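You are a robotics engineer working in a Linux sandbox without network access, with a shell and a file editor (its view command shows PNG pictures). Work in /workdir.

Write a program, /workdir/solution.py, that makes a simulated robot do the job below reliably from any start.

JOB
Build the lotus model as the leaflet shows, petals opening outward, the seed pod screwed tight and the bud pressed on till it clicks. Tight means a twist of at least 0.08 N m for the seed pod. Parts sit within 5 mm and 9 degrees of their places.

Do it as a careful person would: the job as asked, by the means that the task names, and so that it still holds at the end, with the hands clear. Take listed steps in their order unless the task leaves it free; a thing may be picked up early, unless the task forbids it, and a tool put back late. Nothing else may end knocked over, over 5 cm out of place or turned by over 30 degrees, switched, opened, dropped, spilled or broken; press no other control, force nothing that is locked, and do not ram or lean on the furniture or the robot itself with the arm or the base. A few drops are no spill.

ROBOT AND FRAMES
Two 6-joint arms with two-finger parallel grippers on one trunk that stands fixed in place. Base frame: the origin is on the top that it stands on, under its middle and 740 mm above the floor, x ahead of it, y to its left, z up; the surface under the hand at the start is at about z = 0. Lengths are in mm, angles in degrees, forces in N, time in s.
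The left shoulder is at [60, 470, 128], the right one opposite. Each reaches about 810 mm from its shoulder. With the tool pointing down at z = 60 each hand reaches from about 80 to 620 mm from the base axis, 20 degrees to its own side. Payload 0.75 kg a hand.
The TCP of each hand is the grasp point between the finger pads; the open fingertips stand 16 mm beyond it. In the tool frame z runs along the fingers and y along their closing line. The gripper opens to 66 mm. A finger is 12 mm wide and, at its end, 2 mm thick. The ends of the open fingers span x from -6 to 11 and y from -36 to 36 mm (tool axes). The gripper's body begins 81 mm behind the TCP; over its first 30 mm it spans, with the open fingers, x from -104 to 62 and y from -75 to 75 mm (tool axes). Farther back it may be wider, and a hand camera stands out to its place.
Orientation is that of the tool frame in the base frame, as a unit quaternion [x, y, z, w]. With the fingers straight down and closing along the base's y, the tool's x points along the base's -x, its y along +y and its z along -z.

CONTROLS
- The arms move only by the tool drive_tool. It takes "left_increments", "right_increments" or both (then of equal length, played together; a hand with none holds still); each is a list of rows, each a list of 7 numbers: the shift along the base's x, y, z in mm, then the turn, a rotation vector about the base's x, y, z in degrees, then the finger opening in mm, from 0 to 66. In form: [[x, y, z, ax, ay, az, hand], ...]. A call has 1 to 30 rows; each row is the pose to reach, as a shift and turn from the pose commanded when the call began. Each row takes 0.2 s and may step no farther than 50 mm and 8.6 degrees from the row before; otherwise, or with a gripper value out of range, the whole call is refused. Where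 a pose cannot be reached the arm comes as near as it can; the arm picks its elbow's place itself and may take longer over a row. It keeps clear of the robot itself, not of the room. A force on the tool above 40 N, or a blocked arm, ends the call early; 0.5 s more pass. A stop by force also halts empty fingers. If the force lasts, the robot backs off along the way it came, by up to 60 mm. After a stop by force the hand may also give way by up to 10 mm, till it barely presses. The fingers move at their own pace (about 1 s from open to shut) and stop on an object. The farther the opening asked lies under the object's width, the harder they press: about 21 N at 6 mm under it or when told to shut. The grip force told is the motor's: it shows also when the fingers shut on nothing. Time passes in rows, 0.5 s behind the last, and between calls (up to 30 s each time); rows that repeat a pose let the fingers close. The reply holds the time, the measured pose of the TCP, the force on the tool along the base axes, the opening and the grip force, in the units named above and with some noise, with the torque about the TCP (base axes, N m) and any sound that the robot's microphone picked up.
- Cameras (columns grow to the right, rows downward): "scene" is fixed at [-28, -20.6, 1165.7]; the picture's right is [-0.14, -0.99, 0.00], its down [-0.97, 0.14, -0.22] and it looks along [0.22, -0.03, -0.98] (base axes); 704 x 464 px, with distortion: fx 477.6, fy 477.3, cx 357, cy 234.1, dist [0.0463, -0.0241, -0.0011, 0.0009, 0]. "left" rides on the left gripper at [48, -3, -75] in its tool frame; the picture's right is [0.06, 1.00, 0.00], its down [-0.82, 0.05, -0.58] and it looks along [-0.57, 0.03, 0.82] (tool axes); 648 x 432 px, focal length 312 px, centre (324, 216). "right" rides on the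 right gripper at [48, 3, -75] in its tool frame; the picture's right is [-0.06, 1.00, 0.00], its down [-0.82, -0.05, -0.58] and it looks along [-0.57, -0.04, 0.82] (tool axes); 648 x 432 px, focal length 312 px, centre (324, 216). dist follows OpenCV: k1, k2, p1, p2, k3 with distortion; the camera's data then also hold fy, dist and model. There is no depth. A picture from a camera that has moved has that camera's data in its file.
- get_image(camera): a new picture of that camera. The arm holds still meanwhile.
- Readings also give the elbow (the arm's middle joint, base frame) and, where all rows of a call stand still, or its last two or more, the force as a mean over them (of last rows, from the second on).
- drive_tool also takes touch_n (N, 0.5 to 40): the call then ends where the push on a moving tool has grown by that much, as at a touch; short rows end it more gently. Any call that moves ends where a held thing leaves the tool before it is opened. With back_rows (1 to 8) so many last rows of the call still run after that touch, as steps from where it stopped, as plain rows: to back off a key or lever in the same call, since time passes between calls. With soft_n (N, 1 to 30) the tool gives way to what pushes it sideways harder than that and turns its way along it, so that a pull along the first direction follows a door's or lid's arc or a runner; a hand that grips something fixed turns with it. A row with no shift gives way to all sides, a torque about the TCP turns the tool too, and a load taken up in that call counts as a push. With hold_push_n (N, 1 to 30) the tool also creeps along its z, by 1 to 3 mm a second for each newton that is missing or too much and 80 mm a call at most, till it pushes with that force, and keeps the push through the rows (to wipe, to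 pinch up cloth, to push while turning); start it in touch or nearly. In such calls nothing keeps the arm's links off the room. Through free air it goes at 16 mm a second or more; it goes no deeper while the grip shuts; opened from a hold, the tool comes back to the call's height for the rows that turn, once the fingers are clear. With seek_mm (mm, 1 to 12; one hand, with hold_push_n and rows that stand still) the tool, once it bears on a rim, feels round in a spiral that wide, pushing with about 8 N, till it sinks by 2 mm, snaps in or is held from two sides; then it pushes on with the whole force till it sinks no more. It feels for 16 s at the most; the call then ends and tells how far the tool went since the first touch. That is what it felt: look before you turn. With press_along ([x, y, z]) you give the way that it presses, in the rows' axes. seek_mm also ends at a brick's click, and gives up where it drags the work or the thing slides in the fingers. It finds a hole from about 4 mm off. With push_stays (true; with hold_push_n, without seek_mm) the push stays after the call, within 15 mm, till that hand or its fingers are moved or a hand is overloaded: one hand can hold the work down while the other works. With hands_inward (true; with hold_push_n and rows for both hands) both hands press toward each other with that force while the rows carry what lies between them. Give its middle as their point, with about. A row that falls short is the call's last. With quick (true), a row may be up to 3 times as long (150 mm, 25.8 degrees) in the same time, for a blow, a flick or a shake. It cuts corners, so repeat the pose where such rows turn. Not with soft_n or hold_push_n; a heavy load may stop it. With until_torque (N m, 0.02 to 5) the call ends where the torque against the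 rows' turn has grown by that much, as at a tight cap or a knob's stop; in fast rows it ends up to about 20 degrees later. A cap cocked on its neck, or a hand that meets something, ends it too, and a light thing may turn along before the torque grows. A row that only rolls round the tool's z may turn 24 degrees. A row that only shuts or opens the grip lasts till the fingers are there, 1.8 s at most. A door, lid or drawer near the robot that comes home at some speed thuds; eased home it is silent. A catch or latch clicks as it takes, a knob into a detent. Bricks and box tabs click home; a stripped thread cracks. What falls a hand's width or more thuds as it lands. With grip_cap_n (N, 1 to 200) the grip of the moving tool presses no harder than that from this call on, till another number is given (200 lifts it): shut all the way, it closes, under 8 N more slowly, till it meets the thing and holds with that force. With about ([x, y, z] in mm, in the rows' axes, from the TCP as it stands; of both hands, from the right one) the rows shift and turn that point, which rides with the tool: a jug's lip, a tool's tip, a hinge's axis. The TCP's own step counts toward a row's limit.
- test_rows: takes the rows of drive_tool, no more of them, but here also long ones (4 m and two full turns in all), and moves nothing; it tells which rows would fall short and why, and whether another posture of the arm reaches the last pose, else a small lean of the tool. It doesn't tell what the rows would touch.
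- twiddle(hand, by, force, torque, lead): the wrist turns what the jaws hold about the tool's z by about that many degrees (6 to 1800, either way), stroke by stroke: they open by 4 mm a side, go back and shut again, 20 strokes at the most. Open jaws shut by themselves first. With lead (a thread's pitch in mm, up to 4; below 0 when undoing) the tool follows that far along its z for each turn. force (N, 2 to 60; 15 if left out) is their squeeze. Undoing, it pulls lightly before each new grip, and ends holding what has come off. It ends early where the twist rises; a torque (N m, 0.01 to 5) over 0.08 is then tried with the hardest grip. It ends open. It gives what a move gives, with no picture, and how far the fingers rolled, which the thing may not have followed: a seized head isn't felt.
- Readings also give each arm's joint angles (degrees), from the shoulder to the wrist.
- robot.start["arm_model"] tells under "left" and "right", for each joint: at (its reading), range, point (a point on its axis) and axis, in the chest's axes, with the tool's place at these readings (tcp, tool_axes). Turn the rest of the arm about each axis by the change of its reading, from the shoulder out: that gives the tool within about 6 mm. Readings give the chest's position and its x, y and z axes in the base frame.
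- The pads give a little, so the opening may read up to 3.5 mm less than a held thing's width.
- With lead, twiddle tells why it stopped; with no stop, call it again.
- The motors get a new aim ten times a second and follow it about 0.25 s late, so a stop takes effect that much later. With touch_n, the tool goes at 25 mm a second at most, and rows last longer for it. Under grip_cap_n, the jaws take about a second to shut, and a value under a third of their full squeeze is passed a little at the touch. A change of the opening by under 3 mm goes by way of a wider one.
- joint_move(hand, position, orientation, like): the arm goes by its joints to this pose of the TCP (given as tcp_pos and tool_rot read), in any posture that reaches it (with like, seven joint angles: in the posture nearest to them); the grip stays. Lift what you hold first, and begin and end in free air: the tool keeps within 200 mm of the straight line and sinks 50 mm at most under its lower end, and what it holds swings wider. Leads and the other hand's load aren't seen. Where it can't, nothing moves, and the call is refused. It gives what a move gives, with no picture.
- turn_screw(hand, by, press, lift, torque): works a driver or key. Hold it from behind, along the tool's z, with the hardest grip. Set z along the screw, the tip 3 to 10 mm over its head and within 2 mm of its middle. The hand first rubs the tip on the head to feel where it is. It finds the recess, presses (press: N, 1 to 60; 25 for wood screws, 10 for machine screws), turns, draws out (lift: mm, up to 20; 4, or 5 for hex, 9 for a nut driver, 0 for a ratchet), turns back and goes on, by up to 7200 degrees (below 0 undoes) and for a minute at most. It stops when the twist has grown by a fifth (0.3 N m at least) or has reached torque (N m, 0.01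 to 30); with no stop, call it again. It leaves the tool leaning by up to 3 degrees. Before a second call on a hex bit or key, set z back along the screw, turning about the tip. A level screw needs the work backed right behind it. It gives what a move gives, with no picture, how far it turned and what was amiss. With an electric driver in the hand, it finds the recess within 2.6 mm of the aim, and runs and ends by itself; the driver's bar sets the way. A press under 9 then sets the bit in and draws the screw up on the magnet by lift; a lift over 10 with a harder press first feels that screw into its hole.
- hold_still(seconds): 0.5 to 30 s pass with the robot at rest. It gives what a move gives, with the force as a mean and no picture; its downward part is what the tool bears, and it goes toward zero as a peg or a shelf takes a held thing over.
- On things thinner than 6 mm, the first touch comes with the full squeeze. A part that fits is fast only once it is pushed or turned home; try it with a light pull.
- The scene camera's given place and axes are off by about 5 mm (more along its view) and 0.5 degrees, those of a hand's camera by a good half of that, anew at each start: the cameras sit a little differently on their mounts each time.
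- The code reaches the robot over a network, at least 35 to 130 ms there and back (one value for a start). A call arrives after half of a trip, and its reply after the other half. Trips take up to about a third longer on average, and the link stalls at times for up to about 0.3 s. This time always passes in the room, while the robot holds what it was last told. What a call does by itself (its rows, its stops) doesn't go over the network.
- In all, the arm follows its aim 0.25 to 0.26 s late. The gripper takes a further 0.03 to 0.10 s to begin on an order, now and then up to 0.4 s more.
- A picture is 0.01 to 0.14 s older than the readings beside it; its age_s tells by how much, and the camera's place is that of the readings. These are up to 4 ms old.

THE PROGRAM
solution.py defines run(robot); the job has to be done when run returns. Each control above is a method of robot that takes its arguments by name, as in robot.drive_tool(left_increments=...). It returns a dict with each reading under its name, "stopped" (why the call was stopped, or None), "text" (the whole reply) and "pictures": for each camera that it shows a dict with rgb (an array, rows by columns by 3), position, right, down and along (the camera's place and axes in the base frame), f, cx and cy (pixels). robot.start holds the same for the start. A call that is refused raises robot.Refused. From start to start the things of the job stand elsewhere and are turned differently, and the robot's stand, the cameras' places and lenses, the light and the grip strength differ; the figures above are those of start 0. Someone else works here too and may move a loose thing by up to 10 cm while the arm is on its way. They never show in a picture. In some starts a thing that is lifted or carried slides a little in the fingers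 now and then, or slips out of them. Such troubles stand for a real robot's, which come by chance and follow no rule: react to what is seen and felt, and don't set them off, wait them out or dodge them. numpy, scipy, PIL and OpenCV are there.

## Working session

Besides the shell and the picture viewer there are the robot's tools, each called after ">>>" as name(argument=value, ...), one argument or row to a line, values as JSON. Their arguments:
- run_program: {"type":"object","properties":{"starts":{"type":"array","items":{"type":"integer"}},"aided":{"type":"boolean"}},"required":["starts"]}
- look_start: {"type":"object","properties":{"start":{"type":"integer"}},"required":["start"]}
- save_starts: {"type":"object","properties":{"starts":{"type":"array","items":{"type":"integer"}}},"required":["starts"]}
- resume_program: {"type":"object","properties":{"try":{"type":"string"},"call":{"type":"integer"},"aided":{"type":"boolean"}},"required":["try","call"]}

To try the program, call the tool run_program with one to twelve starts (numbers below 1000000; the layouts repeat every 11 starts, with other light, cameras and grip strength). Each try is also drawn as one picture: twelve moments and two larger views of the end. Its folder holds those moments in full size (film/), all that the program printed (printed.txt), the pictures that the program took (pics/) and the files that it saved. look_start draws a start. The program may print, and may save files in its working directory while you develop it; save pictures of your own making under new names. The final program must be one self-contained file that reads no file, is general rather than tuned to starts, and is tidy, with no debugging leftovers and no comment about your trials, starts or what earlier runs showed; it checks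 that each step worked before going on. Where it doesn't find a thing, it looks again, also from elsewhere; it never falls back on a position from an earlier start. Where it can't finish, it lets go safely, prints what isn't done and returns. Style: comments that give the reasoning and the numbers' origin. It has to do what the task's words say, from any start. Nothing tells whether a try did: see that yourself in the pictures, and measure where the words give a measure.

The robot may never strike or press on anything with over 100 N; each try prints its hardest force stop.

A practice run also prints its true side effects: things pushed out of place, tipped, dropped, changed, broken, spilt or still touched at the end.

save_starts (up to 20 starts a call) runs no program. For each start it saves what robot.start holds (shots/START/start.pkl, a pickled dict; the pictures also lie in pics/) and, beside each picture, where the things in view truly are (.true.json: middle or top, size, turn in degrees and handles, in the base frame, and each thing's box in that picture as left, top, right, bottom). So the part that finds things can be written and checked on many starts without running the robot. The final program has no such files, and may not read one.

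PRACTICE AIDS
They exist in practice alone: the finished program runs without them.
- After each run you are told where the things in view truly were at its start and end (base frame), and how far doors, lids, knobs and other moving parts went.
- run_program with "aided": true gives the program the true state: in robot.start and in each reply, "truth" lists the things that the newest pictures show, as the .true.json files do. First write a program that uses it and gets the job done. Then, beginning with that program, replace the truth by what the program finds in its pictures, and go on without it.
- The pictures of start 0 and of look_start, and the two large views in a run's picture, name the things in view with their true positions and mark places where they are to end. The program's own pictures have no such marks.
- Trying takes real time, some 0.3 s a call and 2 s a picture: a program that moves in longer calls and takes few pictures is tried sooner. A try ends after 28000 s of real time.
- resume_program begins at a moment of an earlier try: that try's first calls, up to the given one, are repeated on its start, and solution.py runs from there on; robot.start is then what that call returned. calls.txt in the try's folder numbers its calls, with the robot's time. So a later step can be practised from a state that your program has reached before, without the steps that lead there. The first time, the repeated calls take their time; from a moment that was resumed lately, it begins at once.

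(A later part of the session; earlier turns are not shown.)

```bash
cd /workdir; cat src/00_head.py src/10_geometry.py src/20_arm.py
```

```text
"""Builds the lotus model with two soft arms.

Lengths are in mm and angles in degrees.  A pose is a 4x4 matrix in the base frame.
"""
import functools
import itertools
import math

import cv2
import numpy as np
from scipy import ndimage, sparse
from scipy.sparse.csgraph import dijkstra
from scipy.spatial import cKDTree
from scipy.spatial.distance import cdist
from scipy.spatial.transform import Rotation

cv2.setNumThreads(1)
RAD = math.pi / 180
HANDS = ("left", "right")
X, Y, Z = np.eye(3)


class Failed(Exception):
    """A step did not work; the caller looks again or gives the step up."""


# ---------------------------------------------------------------- geometry

def pose(at=(0, 0, 0), rot=None):
    out = np.eye(4)
    out[:3, 3] = at
    if rot is not None:
        out[:3, :3] = rot
    return out


def spin(vector):
    """Rotation matrix of a rotation vector in degrees."""
    return cv2.Rodrigues(np.asarray(vector, float) * RAD)[0]


def turn_of(rot):
    """Rotation vector, in degrees, of a rotation matrix."""
    return Rotation.from_matrix(rot).as_rotvec(degrees=True)


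def turned(axis, angle):
    return pose(rot=spin(np.asarray(axis) * angle))


def inverse(frame):
    return pose(-frame[:3, :3].T @ frame[:3, 3], frame[:3, :3].T)


def apply(frame, points):
    return np.asarray(points) @ frame[:3, :3].T + frame[:3, 3]


def shifted(frame, by):
    return pose(frame[:3, 3] + by, frame[:3, :3])


def nudged(frame, twist):
    """The frame shifted by twist[:3] and turned about its own origin by twist[3:] (base axes)."""
    return pose(frame[:3, 3] + twist[:3], spin(twist[3:]) @ frame[:3, :3])


def turned_about(frame, point, twist):
    """The frame shifted by twist[:3] and turned about the point by twist[3:]."""
    return nudged(pose(point), twist) @ shifted(frame, -np.asarray(point))


def twist_between(start, end):
    return np.r_[end[:3, 3] - start[:3, 3], turn_of(end[:3, :3] @ start[:3, :3].T)]


def norm(vector):
    return float(np.linalg.norm(vector))


def unit(vector):
    return vector / np.maximum(np.linalg.norm(vector, axis=-1, keepdims=True), 1e-9)


def wrap(angle, period=360.0):
    return (angle + period / 2) % period - period / 2


def ramp(value, start, end):
    return np.clip((value - start) / (end - start), 0, 1)


def heading(vector):
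    return math.degrees(math.atan2(vector[1], vector[0]))


def angle_between(a, b):
    return math.degrees(math.acos(np.clip(unit(a) @ unit(b), -1, 1)))


def flat(angle):
    """Level unit vector with this heading."""
    return np.array([math.cos(angle * RAD), math.sin(angle * RAD), 0.0])


def hand_pose(at, yaw, pitch=0.0, roll=0.0):
    """Tool pose whose camera looks along the heading yaw; pitch 0 has the fingers straight down."""
    return pose(at, spin(Z * yaw) @ spin(Y * (180 - pitch)) @ spin(Z * roll))


# ---------------------------------------------------------------- the arms

# Link sizes, as robot.start["arm_model"] gives them: the upper arm is cranked forward.
CRANK, UPPER, FOREARM, HAND = 59.55, 300.0, 300.0, 199.75
# Joints are counted right-handed here; the left arm reads three of them mirrored.
READ_SIGNS = {"left": np.array([-1, 1, 1, -1, 1, -1]), "right": np.ones(6)}
READ_SLOTS = [0, 1, 3, 4, 5, 6]
# The arm model's ranges less a margin for sag and offsets.  The elbow is kept from full stretch, where
# the arm sways for long, and the wrist from straight, where its two rolls spin round.
LOWEST = np.array([-170, -98, 24, -165, 15, -165])
HIGHEST = np.array([170, 66, 172, 165, 120, 165])
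# Half the width of each joint's friction band, and the scatter of a small move, in degrees.
FRICTION = np.array([0.12, 0.6, 0.3, 0.13, 0.23, 0.13])
SCATTER = np.array([0.09, 0.16, 0.12, 0.09, 0.11, 0.11])
ROW_MM, ROW_DEG = 42.0, 7.6       # a row may step 50 mm and 8.6 degrees; friction adds to it


def about_axis(index, angles):
    c, s = np.cos(angles * RAD), np.sin(angles * RAD)
    i, j = (index + 1) % 3, (index + 2) % 3
    out = np.zeros(np.shape(angles) + (3, 3))
    out[..., index, index] = 1
    out[..., i, i] = out[..., j, j] = c
    out[..., j, i], out[..., i, j] = s, -s
    return out


def chain(shoulder, joints):
    """Tool poses, joint axes and points on those axes, for joint angles of shape (..., 6)."""
    joints = np.asarray(joints, float)
    rot = np.eye(3)
    at = np.broadcast_to(shoulder, joints.shape[:-1] + (3,))
    links = ((2, (0, 0, 0)), (1, (CRANK, 0, UPPER)), (1, (0, 0, FOREARM)),
             (2, (0, 0, 0)), (1, (0, 0, 0)), (2, (0, 0, HAND)))
    axes, points = [], []
    for k, (axis, link) in enumerate(links):
        rot = rot @ about_axis(axis, joints[..., k])
        axes.append(rot[..., axis])
        points.append(at)
        at = at + rot @ np.array(link, float)
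    tool = np.zeros(joints.shape[:-1] + (4, 4))
    tool[..., :3, :3], tool[..., :3, 3], tool[..., 3, 3] = rot, at, 1
    return tool, np.stack(axes, -2), np.stack(points, -2)


def unchain(shoulder, tools):
    """Joint angles for tool poses of shape (..., 4, 4), elbow up and wrist bent forward; NaN out of reach."""
    x, y, z = np.moveaxis(tools[..., :3, 3] - HAND * tools[..., :3, 2] - shoulder, -1, 0)
    upper, crank = math.hypot(CRANK, UPPER), math.atan2(CRANK, UPPER)
    bend = (x * x + y * y + z * z - upper ** 2 - FOREARM ** 2) / (2 * upper * FOREARM)
    bend = np.arccos(np.where(abs(bend) < 1, bend, np.nan))
    lean = np.arctan2(np.hypot(x, y), z) - np.arctan2(FOREARM * np.sin(bend), upper + FOREARM * np.cos(bend))
    swing = np.arctan2(y, x)
    rest = np.swapaxes(about_axis(2, swing / RAD) @ about_axis(1, (lean + bend) / RAD), -1, -2) @ tools[..., :3, :3]
    return np.stack([swing, lean - crank, bend + crank, np.arctan2(rest[..., 1, 2], rest[..., 0, 2]),
                     np.arccos(np.clip(rest[..., 2, 2], -1, 1)), np.arctan2(rest[..., 2, 1], -rest[..., 2, 0])], -1) / RAD


def within_range(joints, give=0.0):
    return np.all((joints > LOWEST - give) & (joints < HIGHEST + give), axis=-1)


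def strain(joints):
    """A cost for postures near a joint's limit, infinite beyond it."""
    near = ramp(np.minimum(joints - LOWEST, HIGHEST - joints), np.array([20, 20, 26, 25, 21, 25]), 0)
    return np.where(within_range(joints), (near ** 2) @ [2, 2, 3, 2, 3, 2] + ramp(abs(joints[..., 3]), 80, 170), np.inf)


class Arm:
    """One arm: where it truly is, and how to get it to a place in spite of friction.

    The readings are off by a fixed angle in each joint and a slight tilt of the arm's foot.
    Calibration fills in `offsets`, `foot` and `mount`; all poses in and out are then true ones.
    """

    def __init__(self, link, name):
        self.link, self.name = link, name
        self.side = 1 if name == "left" else -1
        start = link.robot.start
        self.shoulder = np.add(start["arm_model"][name]["point"][1], start["chest position"]).round()
        self.offsets = np.zeros(6)
        self.foot = np.eye(4)
        self.mount = np.eye(4)             # correction to the camera's given place, in the tool frame
        self.white = None                  # the table's colour to its camera
        self.gap = min(66.0, start[name + "_opening"])
        self.read(start)
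        self.aim = self.joints - self.sag(self.joints)

    def read(self, reply):
        """The TCP's place is read finer than the joint angles, so the joints are fitted to it."""
        self.reply = reply
        coarse = np.array(reply[self.name + "_joint angles"])[READ_SLOTS] * READ_SIGNS[self.name]
        tool, axes, points = chain(self.shoulder, coarse)
        told = pose(reply[self.name + "_tcp_pos"], Rotation.from_quat(reply[self.name + "_tool_rot"]).as_matrix())
        weight = np.r_[[1 / 0.12] * 3, [1 / 0.06] * 3]
        jacobian = np.c_[np.cross(axes, tool[:3, 3] - points) * RAD, axes].T * weight[:, None]
        self.joints = coarse + np.linalg.solve(jacobian.T @ jacobian + np.eye(6) / 0.04 ** 2,
                                               jacobian.T @ (weight * twist_between(tool, told)))
        self.opening = reply[self.name + "_opening"]
        self.force = np.array(reply[self.name + "_contact_force"])

    @property
    def tool(self):
        return self.tool_at(self.joints)

    def place(self, view=None):
        """The tool's pose, now or when the picture was taken."""
        return view.tools[self] if view else self.tool

    def tool_at(self, joints):
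        return self.foot @ chain(self.shoulder, joints + self.offsets)[0]

    def joints_for(self, tools):
        return unchain(self.shoulder, inverse(self.foot) @ tools) - self.offsets

    def reach(self, joints):
        """How far out the arm's weight hangs: 1 with the wrist 300 mm from the shoulder's axis."""
        lean, bend = joints[1] * RAD, (joints[1] + joints[2]) * RAD
        return (1.5 * (CRANK * math.cos(lean) + UPPER * math.sin(lean)) + FOREARM * math.sin(bend)) / 330

    def sag(self, joints):
        """Only the shoulder's sag changes enough with posture to matter."""
        return np.array([0, 0.7 * self.reach(joints), 0, 0, 0, 0])

    def friction(self, joints):
        return FRICTION + [0, 0.24 * abs(self.reach(joints)), 0, 0, 0, 0]

    def pull(self):
        """How far each motor's aim lies beyond its joint."""
        return self.aim + self.sag(self.joints) - self.joints

    def forget_aim(self):
        """After a stop or a call that moves by itself, the aim is about where the arm is."""
        self.aim = self.joints - self.sag(self.joints)

    def aims_along(self, path, gain=6.0):
        """Aims that lead each joint by its friction band in the direction in which it has to move."""
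        band = self.friction(self.joints)
        pull, before, aims = np.clip(self.pull(), -band, band), self.joints, []
        for joints in path:
            band = self.friction(joints)
            pull = np.clip(pull + gain * (joints - before), -band, band)
            aims.append(joints + pull - self.sag(joints))
            before = joints
        return aims

    def rows(self, aims):
        """drive_tool rows for these aims, with more rows put in where a step is too long."""
        fine, before = [], self.aim
        for aim in aims:
            step = twist_between(*chain(self.shoulder, [before, aim])[0])
            count = max(1, math.ceil(max(norm(step[:3]) / 48, norm(step[3:]) / 8.3)))
            fine += [before + (aim - before) * k / count for k in range(1, count + 1)]
            before = aim
        return fine

    def paced(self, path, speed=1.0, start=None):
        """Resamples a path of joint angles into rows that speed up and slow down gently."""
        path = np.vstack([self.joints if start is None else start, *path])
        dense = np.vstack([np.linspace(a, b, 2 + int(np.abs(b - a).max() / 2))[1:] for a, b in zip(path, path[1:])])
        dense = np.vstack([path[:1], dense])
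        tools = chain(self.shoulder, dense)[0]
        turns = Rotation.from_matrix(tools[1:, :3, :3] @ tools[:-1, :3, :3].transpose(0, 2, 1)).magnitude() / RAD
        steps = np.max([np.linalg.norm(np.diff(tools[:, :3, 3], axis=0), axis=1) / ROW_MM, turns / ROW_DEG,
                        np.abs(np.diff(dense, axis=0)).max(1) / 10], axis=0) / speed
        along = np.r_[0, np.cumsum(steps + 1e-9)]
        count = math.ceil(along[-1] + 1.5)
        pace = np.minimum(np.minimum(np.arange(count) + 1, count - np.arange(count)) * 0.45 - 0.2, 1)
        while pace.sum() < along[-1]:
            pace = np.insert(pace, len(pace) // 2, 1)
        stops = np.cumsum(pace) / pace.sum() * along[-1]
        return list(np.stack([np.interp(stops, along, dense[:, k]) for k in range(6)], 1))

    def line(self, start, end):
        """Joint angles along a straight move of the TCP from the joints `start`; None if out of range."""
        first = self.tool_at(start)
        twist = twist_between(first, end)
        count = 1 + int(max(norm(twist[:3]) / 7, norm(twist[3:]) / 6))
        path = self.joints_for(np.array([nudged(first, twist * k / count) for k in range(1, count + 1)]))
        smooth = abs(np.diff(np.vstack([start, path]), axis=0)).max() < 35
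        return list(path) if smooth and within_range(path, give=4).all() else None

    def follow(self, path, speed=1.0, rest=0, **options):
        aims = self.aims_along(self.paced(path, speed))
        return self.link.drive({self: aims + aims[-1:] * rest}, **options)

    def slide_to(self, tool, speed=0.3, **options):
        path = self.line(self.joints, tool)
        if path is None:
            raise Failed("the %s arm can't reach that far" % self.name)
        return self.follow(path, speed, **options)

    def miss(self, goal, point, slack):
        """How far `point` (tool frame) is from its goal, in units of the slack: sideways, up (mm) and turn."""
        weight = 1 / np.repeat(slack, (2, 1, 3))
        return weight * twist_between(self.tool @ pose(point), goal @ pose(point)), weight

    def trim(self, goal, point, slack, **options):
        """One small move toward a pose.

        Every joint that moves lands a little off, so only the set of joints that promises the
        smallest error is moved, which mostly leaves the stiff-running shoulder alone.
        """
        error, weight = self.miss(goal, point, slack)
        _, axes, points = chain(self.shoulder, self.joints + self.offsets)
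        jacobian = np.c_[np.cross(axes, apply(self.tool, point) - points) * RAD, axes].T * weight[:, None]
        noise = ((jacobian * SCATTER) ** 2).sum(0)
        best, least = None, np.inf
        for chosen in np.array(list(itertools.product((False, True), repeat=6)))[1:]:
            part = jacobian[:, chosen]
            step = np.linalg.solve(part.T @ part + 0.05 * np.eye(chosen.sum()), part.T @ error)
            cost = norm(error - part @ step) ** 2 + 0.7 * noise[chosen].sum()
            if cost < least:
                best, least = np.zeros(6), cost
                best[chosen] = step
        if not within_range(self.joints + best, give=5):
            raise Failed("the %s arm is at the end of its range" % self.name)
        aim = self.aims_along([self.joints + best], gain=12.0)[0]
        return self.link.drive({self: [(self.aim + aim) / 2, aim]}, **options)

    def settle(self, goal, point, slack, tries):
        """Trims the pose till `point` is within the slack; tells how many slacks are left."""
        for attempt in range(tries + 1):
            error = self.miss(goal, point, slack)[0]
            left = max(norm(error[:2]), abs(error[2]), norm(error[3:]))
            if left < 1 or attempt == tries:
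                return left
            self.trim(goal, point, slack)

    def relax(self):
        """Takes the aim back to where the arm is, so that it presses on nothing."""
        self.link.drive({self: [self.joints - self.sag(self.joints)]}, free=False)

    def grip(self, gap, **options):
        """Moves only the fingers; such a row lasts till they are there."""
        self.gap = float(np.clip(gap, 0, 66))
        return self.link.drive({self: [self.aim] * 2}, free=False, **options)


class Link:
    """The calls to the robot; keeps both arms' readings and aims up to date."""

    def __init__(self, robot):
        self.robot = robot
        self.arms = [Arm(self, name) for name in HANDS]

    def call(self, control, **arguments):
        reply = getattr(self.robot, control)(**arguments)
        for arm in self.arms:
            arm.read(reply)
        return reply

    def drive(self, moves, free=True, may_stop=False, **options):
        """Plays aims, given per arm.  `free`: nothing is touched, so no joint lags beyond its friction."""
        moves = {arm: arm.rows(aims) for arm, aims in moves.items()}
        count = max(len(aims) for aims in moves.values())
        per_call = math.ceil(count / math.ceil(count / 21))     # 21 rows turn less than half a turn
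        for first in range(0, count, per_call):
            arguments = {}
            for arm, aims in moves.items():
                aims = (aims + aims[-1:] * count)[first:min(first + per_call, count)]
                tools = chain(arm.shoulder, [arm.aim] + aims)[0]
                arguments[arm.name + "_increments"] = [[*twist_between(tools[0], tool).tolist(), arm.gap]
                                                       for tool in tools[1:]]
                arm.aim = aims[-1]
            reply = self.call("drive_tool", **arguments, **options)
            cut = reply["stopped"] or any("out of reach" in key for key in reply)
            for arm in moves:
                if cut or "hold_push_n" in options:
                    arm.forget_aim()
                elif free:
                    band = arm.friction(arm.joints)
                    arm.aim = arm.aim + np.clip(arm.pull(), -band, band) - arm.pull()
            if cut and not may_stop:
                raise Failed("a move was cut short (%s)" % (reply["stopped"] or "out of reach"))
            if cut:
                break
        return reply

    def look(self, arm):
        return View(arm, self.robot.get_image(camera=arm.name)["pictures"][arm.name])
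```

```bash
cd /workdir; cat src/80_hands.py
```

```text
# ---------------------------------------------------------------- handling the parts

class Lost(Failed):
    """A picture does not show a part where it should be."""

    def __init__(self, thing):
        super().__init__("the %s is not where it was" % NAMES[thing.kind])
        self.thing = thing


BORNE_OUT = 0.5                        # right poses get a support of 0.6 to 0.95, wrong ones seldom as much as this
WIDE = COARSE[1:] + (0.6,)
# How far a pose may be off (x, y, z, turns).  In the hand a part slides along the pads and swivels between them.
LYING, IN_HAND, STEADY, IN_MODEL = [4, 4, 1.5, 3, 3, 4], [2, 1, 2, 4, 8, 4], [0.7, 0.5, 0.7, 1.5, 2.5, 1.5], [2, 2, 1, 0.5, 0.5, 2]
SLIPS = [np.array(twist, float) for twist in ((0, 0, 0, 0, 0, 0), (0, 0, 6, 0, 0, 0), (0, 0, 0, 0, 15, 0), (0, 0, 0, 0, -15, 0),
                                              (0, 0, 4, 0, 35, 0), (0, 0, 4, 0, -35, 0))]
OFFSETS = np.moveaxis(np.mgrid[-4:4.1:0.25, -4:4.1:0.25], 0, -1)


class Hands:
    """Takes parts up, passes them on and puts them in, each time by sight."""

    def __init__(self, room):
        self.room, self.link = room, room.link

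    def sight(self, thing, views, spread, changes=SLIPS[:1], riders=(), loose=()):
        """Fits a part to pictures, from further first guesses if it fits badly."""
        first, fits = thing.pose, []
        for twist in changes:
            thing.pose = turned_about(first, FINGERTIPS, twist)
            fit({thing: spread}, views, self.room.things, WIDE, riders, loose)
            fits.append((thing.support, thing.pose))
            if thing.support > 0.72:
                break
        thing.support, thing.pose = max(fits, key=lambda option: option[0])
        DEBUG('  sight', thing.kind, [round(each[0], 2) for each in fits], moved=moved(thing, first))
        DEBUG_VIEW('sight ' + thing.kind, views, [thing], self.room.things)
        if thing.support < BORNE_OUT:
            thing.pose = first
            raise Lost(thing)

    def approach(self, arm, thing, grasp, brushed):
        """Brings the open fingers round the part, after a look from close by."""
        room = self.room

        def way_in(length):
            path = room.way_out(arm, arm.joints_for(thing.place() @ grasp.tool), grasp.opening, length, brushed, -1.5)
            if path is None:
                raise Failed("no room to reach the %s" % NAMES[thing.kind])
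            return path[-1]

        arm.gap = max(grasp.opening, 50)                 # wide open, the fingers hide less
        room.travel(arm, way_in(STAND_OFF), rest=2)
        self.sight(thing, [self.link.look(arm)], LYING if thing.holder is None else [2.5, 2.5, 2.5, 2, 2, 2])
        goal, near = thing.place() @ grasp.tool, arm.tool_at(way_in(26))
        arm.gap = grasp.opening
        arm.slide_to(near, 0.4, rest=2)
        arm.settle(near, FINGERTIPS, (1.5, 3, 2), 2)
        arm.slide_to(goal, 0.2)
        off = arm.settle(goal, FINGERTIPS, (1.0, 0.9, 2), 4)
        DEBUG('  at grasp', off, twist_between(goal, arm.tool))
        if off > 2.5:
            raise Failed("the fingers did not get round the %s" % NAMES[thing.kind])

    def close_on(self, arm, thing, grasp):
        """Shuts the fingers; they draw the part to their middle and square it up."""
        arm.grip(0)
        DEBUG('  gripped', grasp.name, opening=arm.opening, width=grasp.width)
        if not grasp.width - 6 < arm.opening < grasp.width + 4:
            arm.grip(grasp.opening)
            arm.slide_to(arm.tool @ pose(Z * -STAND_OFF))
            raise Failed("the fingers did not close on the %s" % NAMES[thing.kind])
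        thing.pass_to(arm)
        point, closing = apply(thing.pose, grasp.point), thing.pose[:3, :3] @ grasp.tool[:3, 1]
        thing.pose, thing.grasp = turned_about(thing.pose, point, np.r_[-point * Y, np.cross(closing, Y) / RAD]), grasp

    def pick(self, arm, thing, grasp, brushed):
        self.room.park(self.room.partner(arm))
        self.approach(arm, thing, grasp, brushed)
        self.close_on(arm, thing, grasp)
        arm.slide_to(shifted(arm.tool, Z * LIFT), 0.3, rest=2)
        self.sight(thing, [self.link.look(arm)], IN_HAND, SLIPS)

    def hand_over(self, giver, thing, grasp, joints):
        room, taker, hold = self.room, self.room.partner(giver), thing.grasp
        if room.clearance(giver, joints, giver.opening, room.load(giver), other=taker)[0] < 20:
            room.park(taker)
        room.travel(giver, joints, rest=2)
        self.sight(thing, [self.link.look(giver)], IN_HAND, SLIPS)
        if not hands_clear(thing.pose @ grasp.tool, hold.opening, grasp.opening, 2):
            raise Failed("the %s has shifted in the hand" % NAMES[thing.kind])
        CHECKPOINT('offer', self)
        self.approach(taker, thing, grasp, [])
        self.close_on(taker, thing, grasp)
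        giver.grip(hold.opening)
        giver.slide_to(giver.tool @ pose(Z * -STAND_OFF), 0.3, rest=2)
        views = [self.link.look(taker), self.link.look(giver)]
        self.sight(thing, views, IN_HAND, SLIPS, loose=views[1:])

    def let_go(self, arm, thing, holder):
        """Opens the fingers a little and draws them back."""
        arm.relax()
        arm.grip(thing.grasp.opening - 3)
        thing.pass_to(holder)
        path = self.room.way_out(arm, arm.joints, arm.opening, STAND_OFF, margin=-1) or self.room.way_out(
            arm, arm.joints, arm.opening, STAND_OFF, margin=-np.inf)
        arm.follow(path, 0.25, rest=2)


class Fitting:
    """One attempt to put a held part into its seat."""

    def __init__(self, hands, arm, thing, seat):
        self.hands, self.room, self.link = hands, hands.room, hands.link
        self.arm, self.thing, self.seat, self.joint = arm, thing, seat, JOINTS[thing.kind]
        self.carrier = self.room.the(self.joint.carrier)
        self.riders = [other for other in self.room.things if other.holder is self.carrier and other.kind in ("ring", "pod")]

    def tool_for(self, foot):
        """The tool's pose that puts the part upright with its foot at this point of the seat's frame."""
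        return self.carrier.place() @ self.seat @ pose(foot) @ inverse(self.thing.pose)

    def placed(self):
        """The part's pose in the seat's frame."""
        return inverse(self.carrier.place() @ self.seat) @ self.thing.place()

    def watch(self, views, held, carried):
        """Fits part and carrier to the same pictures, so that the arm's and the camera's errors drop out."""
        firsts = self.thing.pose, self.carrier.pose
        fit({self.thing: held, self.carrier: carried}, views, self.room.things, COARSE[2:] + (0.6,), self.riders)
        DEBUG('  watch', '%.2f %.2f' % (self.thing.support, self.carrier.support), held=moved(self.thing, firsts[0]), car=moved(self.carrier, firsts[1]), at=self.placed()[:3, 3])
        DEBUG_VIEW('watch ' + self.thing.kind, views[-1:], [self.thing, self.carrier], self.room.things)
        for thing, first in zip((self.thing, self.carrier), firsts):
            if thing.support < BORNE_OUT - 0.1:
                self.thing.pose, self.carrier.pose = firsts
                raise Lost(thing)

    def hover(self):
        """Comes down to the mouth; the part may have slid on the way here, and the model may have been moved."""
        arm, way = self.arm, self.joint.way
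        self.room.park(self.room.partner(arm))
        self.room.travel(arm, arm.joints_for(self.tool_for(way[0])), rest=2)
        views = [self.link.look(arm)]
        self.hands.sight(self.thing, views, IN_HAND, SLIPS)
        self.hands.sight(self.carrier, views, IN_MODEL, riders=self.riders)
        for point in [way[0], *way[1:], Z * (self.joint.mouth + 5)]:
            arm.slide_to(self.tool_for(point), 0.2)
        arm.settle(self.tool_for(point), self.thing.pose[:3, 3], (1.0, 1.5, 1.5), 3)
        self.watch(views + [self.link.look(arm)], STEADY, IN_MODEL)

    def enter(self):
        """Pecks at the mouth till the part goes in.

        The mouth catches from about 1 mm off, and sight and friction each err by about 0.7 mm.  Each miss
        rules out a patch of the places where the mouth may be, and the next peck aims at the likeliest left.
        """
        arm, mouth = self.arm, self.joint.mouth
        belief = 1 / (1 + (OFFSETS ** 2).sum(2) / 1.5) ** 3
        for _ in range(9):
            aim = OFFSETS[np.unravel_index(ndimage.gaussian_filter(belief, 2.5).argmax(), belief.shape)]
            off = arm.settle(self.tool_for([*aim, mouth + 2.5]), self.thing.pose[:3, 3], (0.4, 1.0, 1.5), 4)
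            above = self.placed()[:3, 3]
            arm.slide_to(self.tool_for([*aim, mouth - 4]), 0.08, free=False)
            DEBUG('  peck', aim, off, above=above, felt=self.placed()[:3, 3])
            self.watch([self.link.look(arm)], IN_HAND, np.multiply(IN_MODEL, 0.3))
            if self.placed()[2, 3] < mouth - self.joint.bite:
                return
            belief *= 1 - 0.8 * np.exp(-((OFFSETS - (aim + above[:2]) / 2) ** 2).sum(2) ** 2)
            arm.slide_to(shifted(arm.tool, Z * 4), 0.1)
            self.watch([self.link.look(arm)], STEADY, np.multiply(IN_MODEL, 0.3))
        raise Failed("the %s would not go in" % NAMES[self.thing.kind])

    def press(self, beyond):
        """Pushes on along the seat's axis; the soft arm presses with 1 to 2 N for each mm that it is aimed too far."""
        axis = (self.carrier.place() @ self.seat)[:3, 2]
        reply = self.arm.slide_to(shifted(self.arm.tool, -axis * (self.placed()[2, 3] + beyond)), 0.1, free=False)
        DEBUG('  pressed', beyond, self.placed()[:3, 3], self.arm.force)
        return reply

    def push_home(self):
        for beyond in (2, 4, 7):
            self.press(beyond)
            if self.placed()[2, 3] < 1.2:
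                return

    def click_home(self):
        for beyond in (4, 8, 12, 16, 20):
            self.press(beyond)

    def screw_home(self):
        arm = self.arm
        for stroke in range(10):
            for roll in (-150, 150) if stroke else (150,):
                if roll < 0:
                    self.thing.pass_to(self.carrier)
                    arm.relax()
                    arm.grip(44)
                    arm.follow([np.r_[arm.joints[:5], roll]], rest=1)
                    self.watch([self.link.look(arm)], [0.3, 0.3, 1, 1, 1, 0.1], np.multiply(IN_MODEL, 0.5))
                    goal = arm.tool_at(arm.joints)
                    goal = shifted(goal, (self.thing.place() @ self.thing.grasp.tool - goal)[:3, 3])
                    arm.settle(goal, Z * 10, (0.5, 1.5, 1.5), 3)
                    arm.grip(0, grip_cap_n=8)
                    self.thing.pass_to(arm)
                else:
                    aims = [np.r_[arm.aim[:5], each[5]] for each in arm.paced([np.r_[arm.joints[:5], roll]])]
                    reply = self.link.drive({arm: aims}, free=False, may_stop=True, until_torque=0.06)
                    DEBUG('  stroke', stroke, arm.joints[5], self.placed()[:3, 3], reply[arm.name + '_wrist_torque'], arm.opening)
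            if reply["stopped"]:
                break
        CHECKPOINT('snug', self)
        reply = self.link.call("twiddle", hand=arm.name, by=120, force=15, torque=0.1, lead=1.0)
        DEBUG('  twiddle', reply['text'][-500:])
        arm.forget_aim()
        arm.grip(44, grip_cap_n=200)

    def run(self):
        self.hover()
        CHECKPOINT('hover', self)
        self.enter()
        {"pod": self.screw_home, "bud": self.click_home}.get(self.thing.kind, self.push_home)()
        self.hands.let_go(self.arm, self.thing, self.carrier)
        self.watch([self.link.look(self.arm)], [1, 1, 2, 3, 3, 3], np.multiply(IN_MODEL, 0.5))
        placed = self.placed()
        DEBUG('  left', placed[:3, 3], turn_of(placed[:3, :3]))
        if norm(placed[:3, 3]) > 3.5 or angle_between(placed[:3, 2], Z) > 7:
            self.thing.pass_to(None)
            raise Failed("the %s does not sit right" % NAMES[self.thing.kind])
```

```bash
cd /workdir; cat src/90_job.py dev.py build.py
```

```text
# ---------------------------------------------------------------- the job

ORDER = ["leaf", "stem", "ring", "pod"] + ["large"] * 6 + ["small"] * 6 + ["stalk", "bud"]       # as on the leaflet
TALL = ("base", "leaf", "stem", "stalk")
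TABLE = np.array([(0, -680, 0), (660, 680, 150)])


class Builder:
    def __init__(self, robot):
        self.link = Link(robot)
        self.room = Room(self.link)
        self.hands = Hands(self.room)

    def missing(self):
        """The kinds of the parts whose place is not known."""
        kinds = ["base"] + ORDER
        for thing in self.room.things:
            if thing.kind in kinds:
                kinds.remove(thing.kind)
        return kinds

    def undone(self):
        kinds = list(ORDER)
        for thing in self.room.things:
            if isinstance(thing.holder, Thing):
                kinds.remove(thing.kind)
        return kinds

    def find(self, views, low, high):
        things = self.room.things
        for tall in (True, False):
            wanted = [kind for kind in self.missing() if (kind in TALL) == tall]
            if wanted:
                things += search(wanted, views, things, np.maximum(low, TABLE[0]), np.minimum(high, [*TABLE[1, :2], 150 if tall else 80]))

    def take_stock(self):
        room, views = self.room, survey(self.link)
        points = calibrate(room.arms, views)
        for arm in room.arms:
            arm.white = table_colour([view for view in views if view.arm is arm])
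        room.things.append(find_leaflet(points, views))
        room.things += search(["left tray", "right tray", *TALL], views, room.things, *TABLE)
        self.find(views, *TABLE)
        # The table stands in a corner of the room, and the trays keep their places on it.
        trays = np.array([thing.pose[:3, 3] for thing in room.things if "tray" in thing.kind])
        room.table, room.right_wall, room.back_wall = trays[:, 2].mean(), trays[:, 1].min() - 405, trays[:, 0].mean() + 400
        DEBUG('stock', *['%s %s %.2f' % (t.kind, t.middle.round().astype(int).tolist(), t.support) for t in room.things[3:]])

    def photograph(self, spot, distance, count):
        """Pictures of a spot from several sides, by the free hand that gets round it best."""
        room = self.room
        tours = [(room.viewpoints(arm, spot, distance, count), arm) for arm in room.arms if not room.held_by(arm)]
        tour, arm = max(tours, key=lambda option: len(option[0]) - norm(option[1].shoulder - spot) / 300)
        room.park(room.partner(arm))
        arm.gap, views = 66, []
        for joints in tour:
            room.travel(arm, joints, rest=2)
            views.append(self.link.look(arm))
        return views

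    def look_for(self, spot):
        spot = np.clip(spot * [1, 1, 0], (100, -560, 0), (520, 560, 0))
        self.find(self.photograph(spot, 290, 5), spot - [170, 170, 0], spot + 170)

    def mount(self, kind):
        room, planner = self.room, Planner(self.room, kind)
        thing = next((thing for thing in room.things if thing.kind == kind and thing.holder in room.arms), None)
        if thing is None:
            arm, thing, grasp, brushed = planner.first_step([each for each in room.things if each.kind == kind and not each.holder])
            thing.spoilt.append(grasp.name)
            self.hands.pick(arm, thing, grasp, brushed)
        for _ in range(4):
            arm = thing.holder
            cost, seat = planner.best_seat(arm, thing.pose, thing.grasp)
            onward, grasp, joints = planner.relay(arm, thing.pose, thing.grasp) if cost > HANDOVER + 3 else (np.inf, None, None)
            DEBUG('next', arm.name, fit=cost, relay=onward, grasp=grasp and grasp.name, at=grasp and arm.tool_at(joints)[:3, 3].round())
            if onward < cost:
                self.hands.hand_over(arm, thing, grasp, joints)
            elif seat is not None:
                return Fitting(self.hands, arm, thing, seat).run()
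        raise Failed("the %s can't be fitted as it is held" % NAMES[kind])

    def recover(self, trouble):
        room = self.room
        if isinstance(trouble, Lost):
            thing, arm = trouble.thing, trouble.thing.holder
            spot = thing.middle
            room.things.remove(thing)
            if arm in room.arms:
                arm.grip(66)
            self.look_for(spot)

    def build(self):
        setbacks = 0
        while self.undone() and setbacks < 6:
            CHECKPOINT('before_%s' % self.undone()[0], self)
            try:
                self.mount(self.undone()[0])
            except Failed as trouble:
                DEBUG('TROUBLE', trouble, trace=True)
                setbacks += 1
                self.recover(trouble)
        for arm in self.room.arms:
            self.room.park(arm)

# ======================= development only
import pickle as _pk, time as _time, os as _os, traceback as _tb
np.set_printoptions(precision=2, suppress=True, linewidth=170)
_REC = None
def DEBUG(tag, *a, trace=False, **k):
    if trace: k['where'] = ' < '.join('%s:%d' % (f.name, f.lineno) for f in _tb.extract_tb(_sys.exc_info()[2])[::-1][:5])
    t = '%4d %5.0f' % (_REC.n, _REC.t) if _REC else ''
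    print(t, tag, *[np.round(x, 2) if isinstance(x, (float, np.floating)) else x for x in a], *['%s=%s' % (n, np.round(v, 2) if isinstance(v, (float, np.floating)) else v) for n, v in k.items()], flush=True)
class Recorder:
    def __init__(s, robot):
        global _REC
        s._r = robot; s.start = robot.start; s.Refused = robot.Refused; s.n = 0; s.t = robot.start.get('time', 0); _REC = s
        s._f = open('rec.pkl', 'wb'); _pk.dump(robot.start, s._f); s.truth = robot.start.get('truth'); s.seen = set(robot.start)
    def __getattr__(s, name):
        def f(**kw):
            r = getattr(s._r, name)(**kw); s.n += 1; s.t = r.get('time', s.t); s.truth = r.get('truth', s.truth)
            o = {k: v for k, v in r.items() if k != 'text'}
            if 'pictures' in o: o['pictures'] = {c: dict(p, rgb=cv2.imencode('.png', p['rgb'], [cv2.IMWRITE_PNG_COMPRESSION, 1])[1]) for c, p in o['pictures'].items()}
            _pk.dump((name, kw, o), s._f); s._f.flush()
            extra = {k: v for k, v in r.items() if k not in s.seen and k not in ('taken', 'truth', 'pictures') and 'allow a turn' not in k and 'mean force' not in k and 'so far' not in k}
            if extra or r['stopped']: DEBUG('   reply', name, r['stopped'], extra)
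            return r
        return f
def checkpoint(name, obj):
    _publish()
    link = obj.link if hasattr(obj, 'link') else obj; r = link.robot; link.robot = None
    _os.makedirs('ck', exist_ok=True); _pk.dump((_REC.n, obj), open(name + '.ck', 'wb')); link.robot = r
class _U(_pk.Unpickler):
    def find_class(s, m, n): return globals()[n] if n in globals() and isinstance(globals()[n], type) else super().find_class(m, n)
def restore(path, robot=None):
    n, obj = _U(open(path, 'rb')).load(); link = obj.link if hasattr(obj, 'link') else obj; link.robot = robot
    if robot is not None: robot.n = n
    return obj
import sys as _sys, types as _types
def _publish():
    m = _sys.modules.setdefault('S', _types.ModuleType('S'))
    for k, v in list(globals().items()):
        if isinstance(v, type) and v.__module__ in (__name__, 'S'): v.__module__ = 'S'; setattr(m, k, v)

def records(run):
    f = open('/workdir/runs/%s/rec.pkl' % run, 'rb'); start = _pk.load(f)
    def gen():
        while True:
            try: name, kw, r = _pk.load(f)
            except EOFError: return
            yield name, kw, r
    return start, gen()
def unpack(r):
    if 'pictures' in r: r = dict(r, pictures={c: dict(p, rgb=cv2.imdecode(p['rgb'], 1)) for c, p in r['pictures'].items()})
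    return r
class Replay:
    class Refused(Exception): pass
    def __init__(s, run): s.start, s.g = records(run); s.n = 0
    def __getattr__(s, name):
        def f(**kw):
            n, k, r = next(s.g); s.n += 1
            assert n == name, (s.n, n, name)
            return unpack(r)
        return f
def all_views(run, link, first=0, skip=0):
    """views of a recorded run with the calibration of link; dict call number -> View"""
    start, g = records(run); out = {}
    for a in link.arms: a.read(start)
    for n, (name, kw, r) in enumerate(g, first + 1):
        if 'left_tcp_pos' in r:
            for a in link.arms: a.read(r)
        if name == 'get_image' and kw['camera'] != 'scene' and n > skip:
            a = link.arms[HANDS.index(kw['camera'])]; out[n] = View(a, unpack(r)['pictures'][a.name]); out[n].truth = r.get('truth')
    return out

class Fake:
    """replays the first n calls of a run, then moves ideally and repeats the last picture"""
    class Refused(Exception): pass
    def __init__(s, run, n): s.rp = Replay(run); s.start = s.rp.start; s.left = n; s.last = s.start; s.pic = dict(s.start['pictures']); s.moved = False; s.aim = {}; s.width = {h: 0 for h in HANDS}
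    def __getattr__(s, name):
        def f(**kw):
            if s.left > 0:
                s.left -= 1; r = getattr(s.rp, name)(**kw)
                if 'left_tcp_pos' in r: s.last = r
                return r
            if name == 'get_image': return dict(stopped=None, pictures=s.pic)
            r = dict(s.last); r['stopped'] = None; r['text'] = ''; s.moved = True
            for h in HANDS:
                rows = kw.get(h + '_increments')
                if rows:
                    sh = np.array([60, 470 if h == 'left' else -470, 128.]); j = np.array(r[h + '_joint angles'])[READ_SLOTS] * READ_SIGNS[h]; A = Arm.__new__(Arm); T0 = chain(sh, s.aim.get(h, j - A.sag(j)))[0]; prev = T0
                    for row in rows:
                        T = nudged(T0, np.array(row[:6])); d = twist_between(prev, T); prev = T
                        assert norm(d[:3]) <= 50 and norm(d[3:]) <= 8.6, d
                        s.aim[h] = unchain(sh, T); to = s.aim[h] + A.sag(j); j = np.clip(j, to - A.friction(j), to + A.friction(j)); T = chain(sh, j)[0]
                    q = np.zeros(7); q[READ_SLOTS] = j * READ_SIGNS[h]
                    r.update({h + '_joint angles': list(q), h + '_tcp_pos': list(T[:3, 3]), h + '_tool_rot': list(Rotation.from_matrix(T[:3, :3]).as_quat()), h + '_opening': rows[-1][6] or s.width[h]})
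                    r['time'] += 0.2 * len(rows) + 0.5
            s.last = r; return r
        return f

_LAST = {}
def DEBUG_FIT(things, views, normal, shifts):
    _LAST['shifts'] = shifts
    c = np.linalg.inv(normal)
    for i, t in enumerate(things): t.doubt = np.sqrt(np.diag(c))[6 * i:6 * i + 6]
def moved(thing, first):
    at = FINGERTIPS if isinstance(thing.holder, Arm) else apply(first, thing.shape.centre)
    return np.r_[apply(thing.pose @ inverse(first), at) - at, twist_between(first, thing.pose)[3:]].round(1)
def DEBUG_VIEW(tag, view, things, others=()):
    if _REC is None: return
    if isinstance(view, list): return [DEBUG_VIEW(tag + ' ' + v.arm.name[0], v, things, others) for v in view]
    im = cv2.resize(view.rgb, None, fx=2, fy=2, interpolation=cv2.INTER_CUBIC)
    for th in things:
        T = th.place(view); p, a, k = th.shape.outline(apply(inverse(T), view.eye), 1.5); P = apply(T, p)
        ok = view.frames(P); ok[ok] = unhidden(view.eye, (P + 2 * unit(view.eye - P))[ok], blockers(view, [o for o in others if o is not th]))
        for q, kk in zip(view.project(P[ok]) * 2 + .5, k[ok]): im[int(q[1] + .5):int(q[1] + 2.5), int(q[0] + .5):int(q[0] + 2.5)] = [(255, 0, 0), (0, 0, 255), (0, 255, 255)][kk]
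    _os.makedirs('dv', exist_ok=True); cv2.imwrite('dv/%04d_%s.jpg' % (_REC.n, tag.replace(' ', '_')), im[..., ::-1], [cv2.IMWRITE_JPEG_QUALITY, 88])
def CHECKPOINT(name, obj):
    if _REC: checkpoint('ck/%04d_%s' % (_REC.n, name), obj)

def dev_run(robot, until=None):
    import resource
    robot = Recorder(robot); b = Builder(robot)
    try: b.take_stock(); b.build()
    except Exception: _tb.print_exc(file=_sys.stdout)
    DEBUG('END', b.undone(), cpu=_time.process_time(), mb=resource.getrusage(0).ru_maxrss // 1024)

VERBOSE = False
def DEBUG_FIND(*a, **k):
    if VERBOSE: DEBUG(*a, **k)
import sys, glob, re
src=''.join(open(f).read() for f in sorted(glob.glob('/workdir/src/*.py')))
arg=sys.argv[1] if len(sys.argv)>1 else None
if arg=='final':
    src=re.sub(r'(?m)^\s*(DEBUG\w*|CHECKPOINT)\(.*\n','',src)
    open('/workdir/solution.py','w').write(src.rstrip()+'\n')
else:
    dev=src+open('/workdir/dev.py').read()
    open('/workdir/exp/S.py','w').write(dev)
    if arg: open('/workdir/solution.py','w').write(dev+open(arg).read())
```

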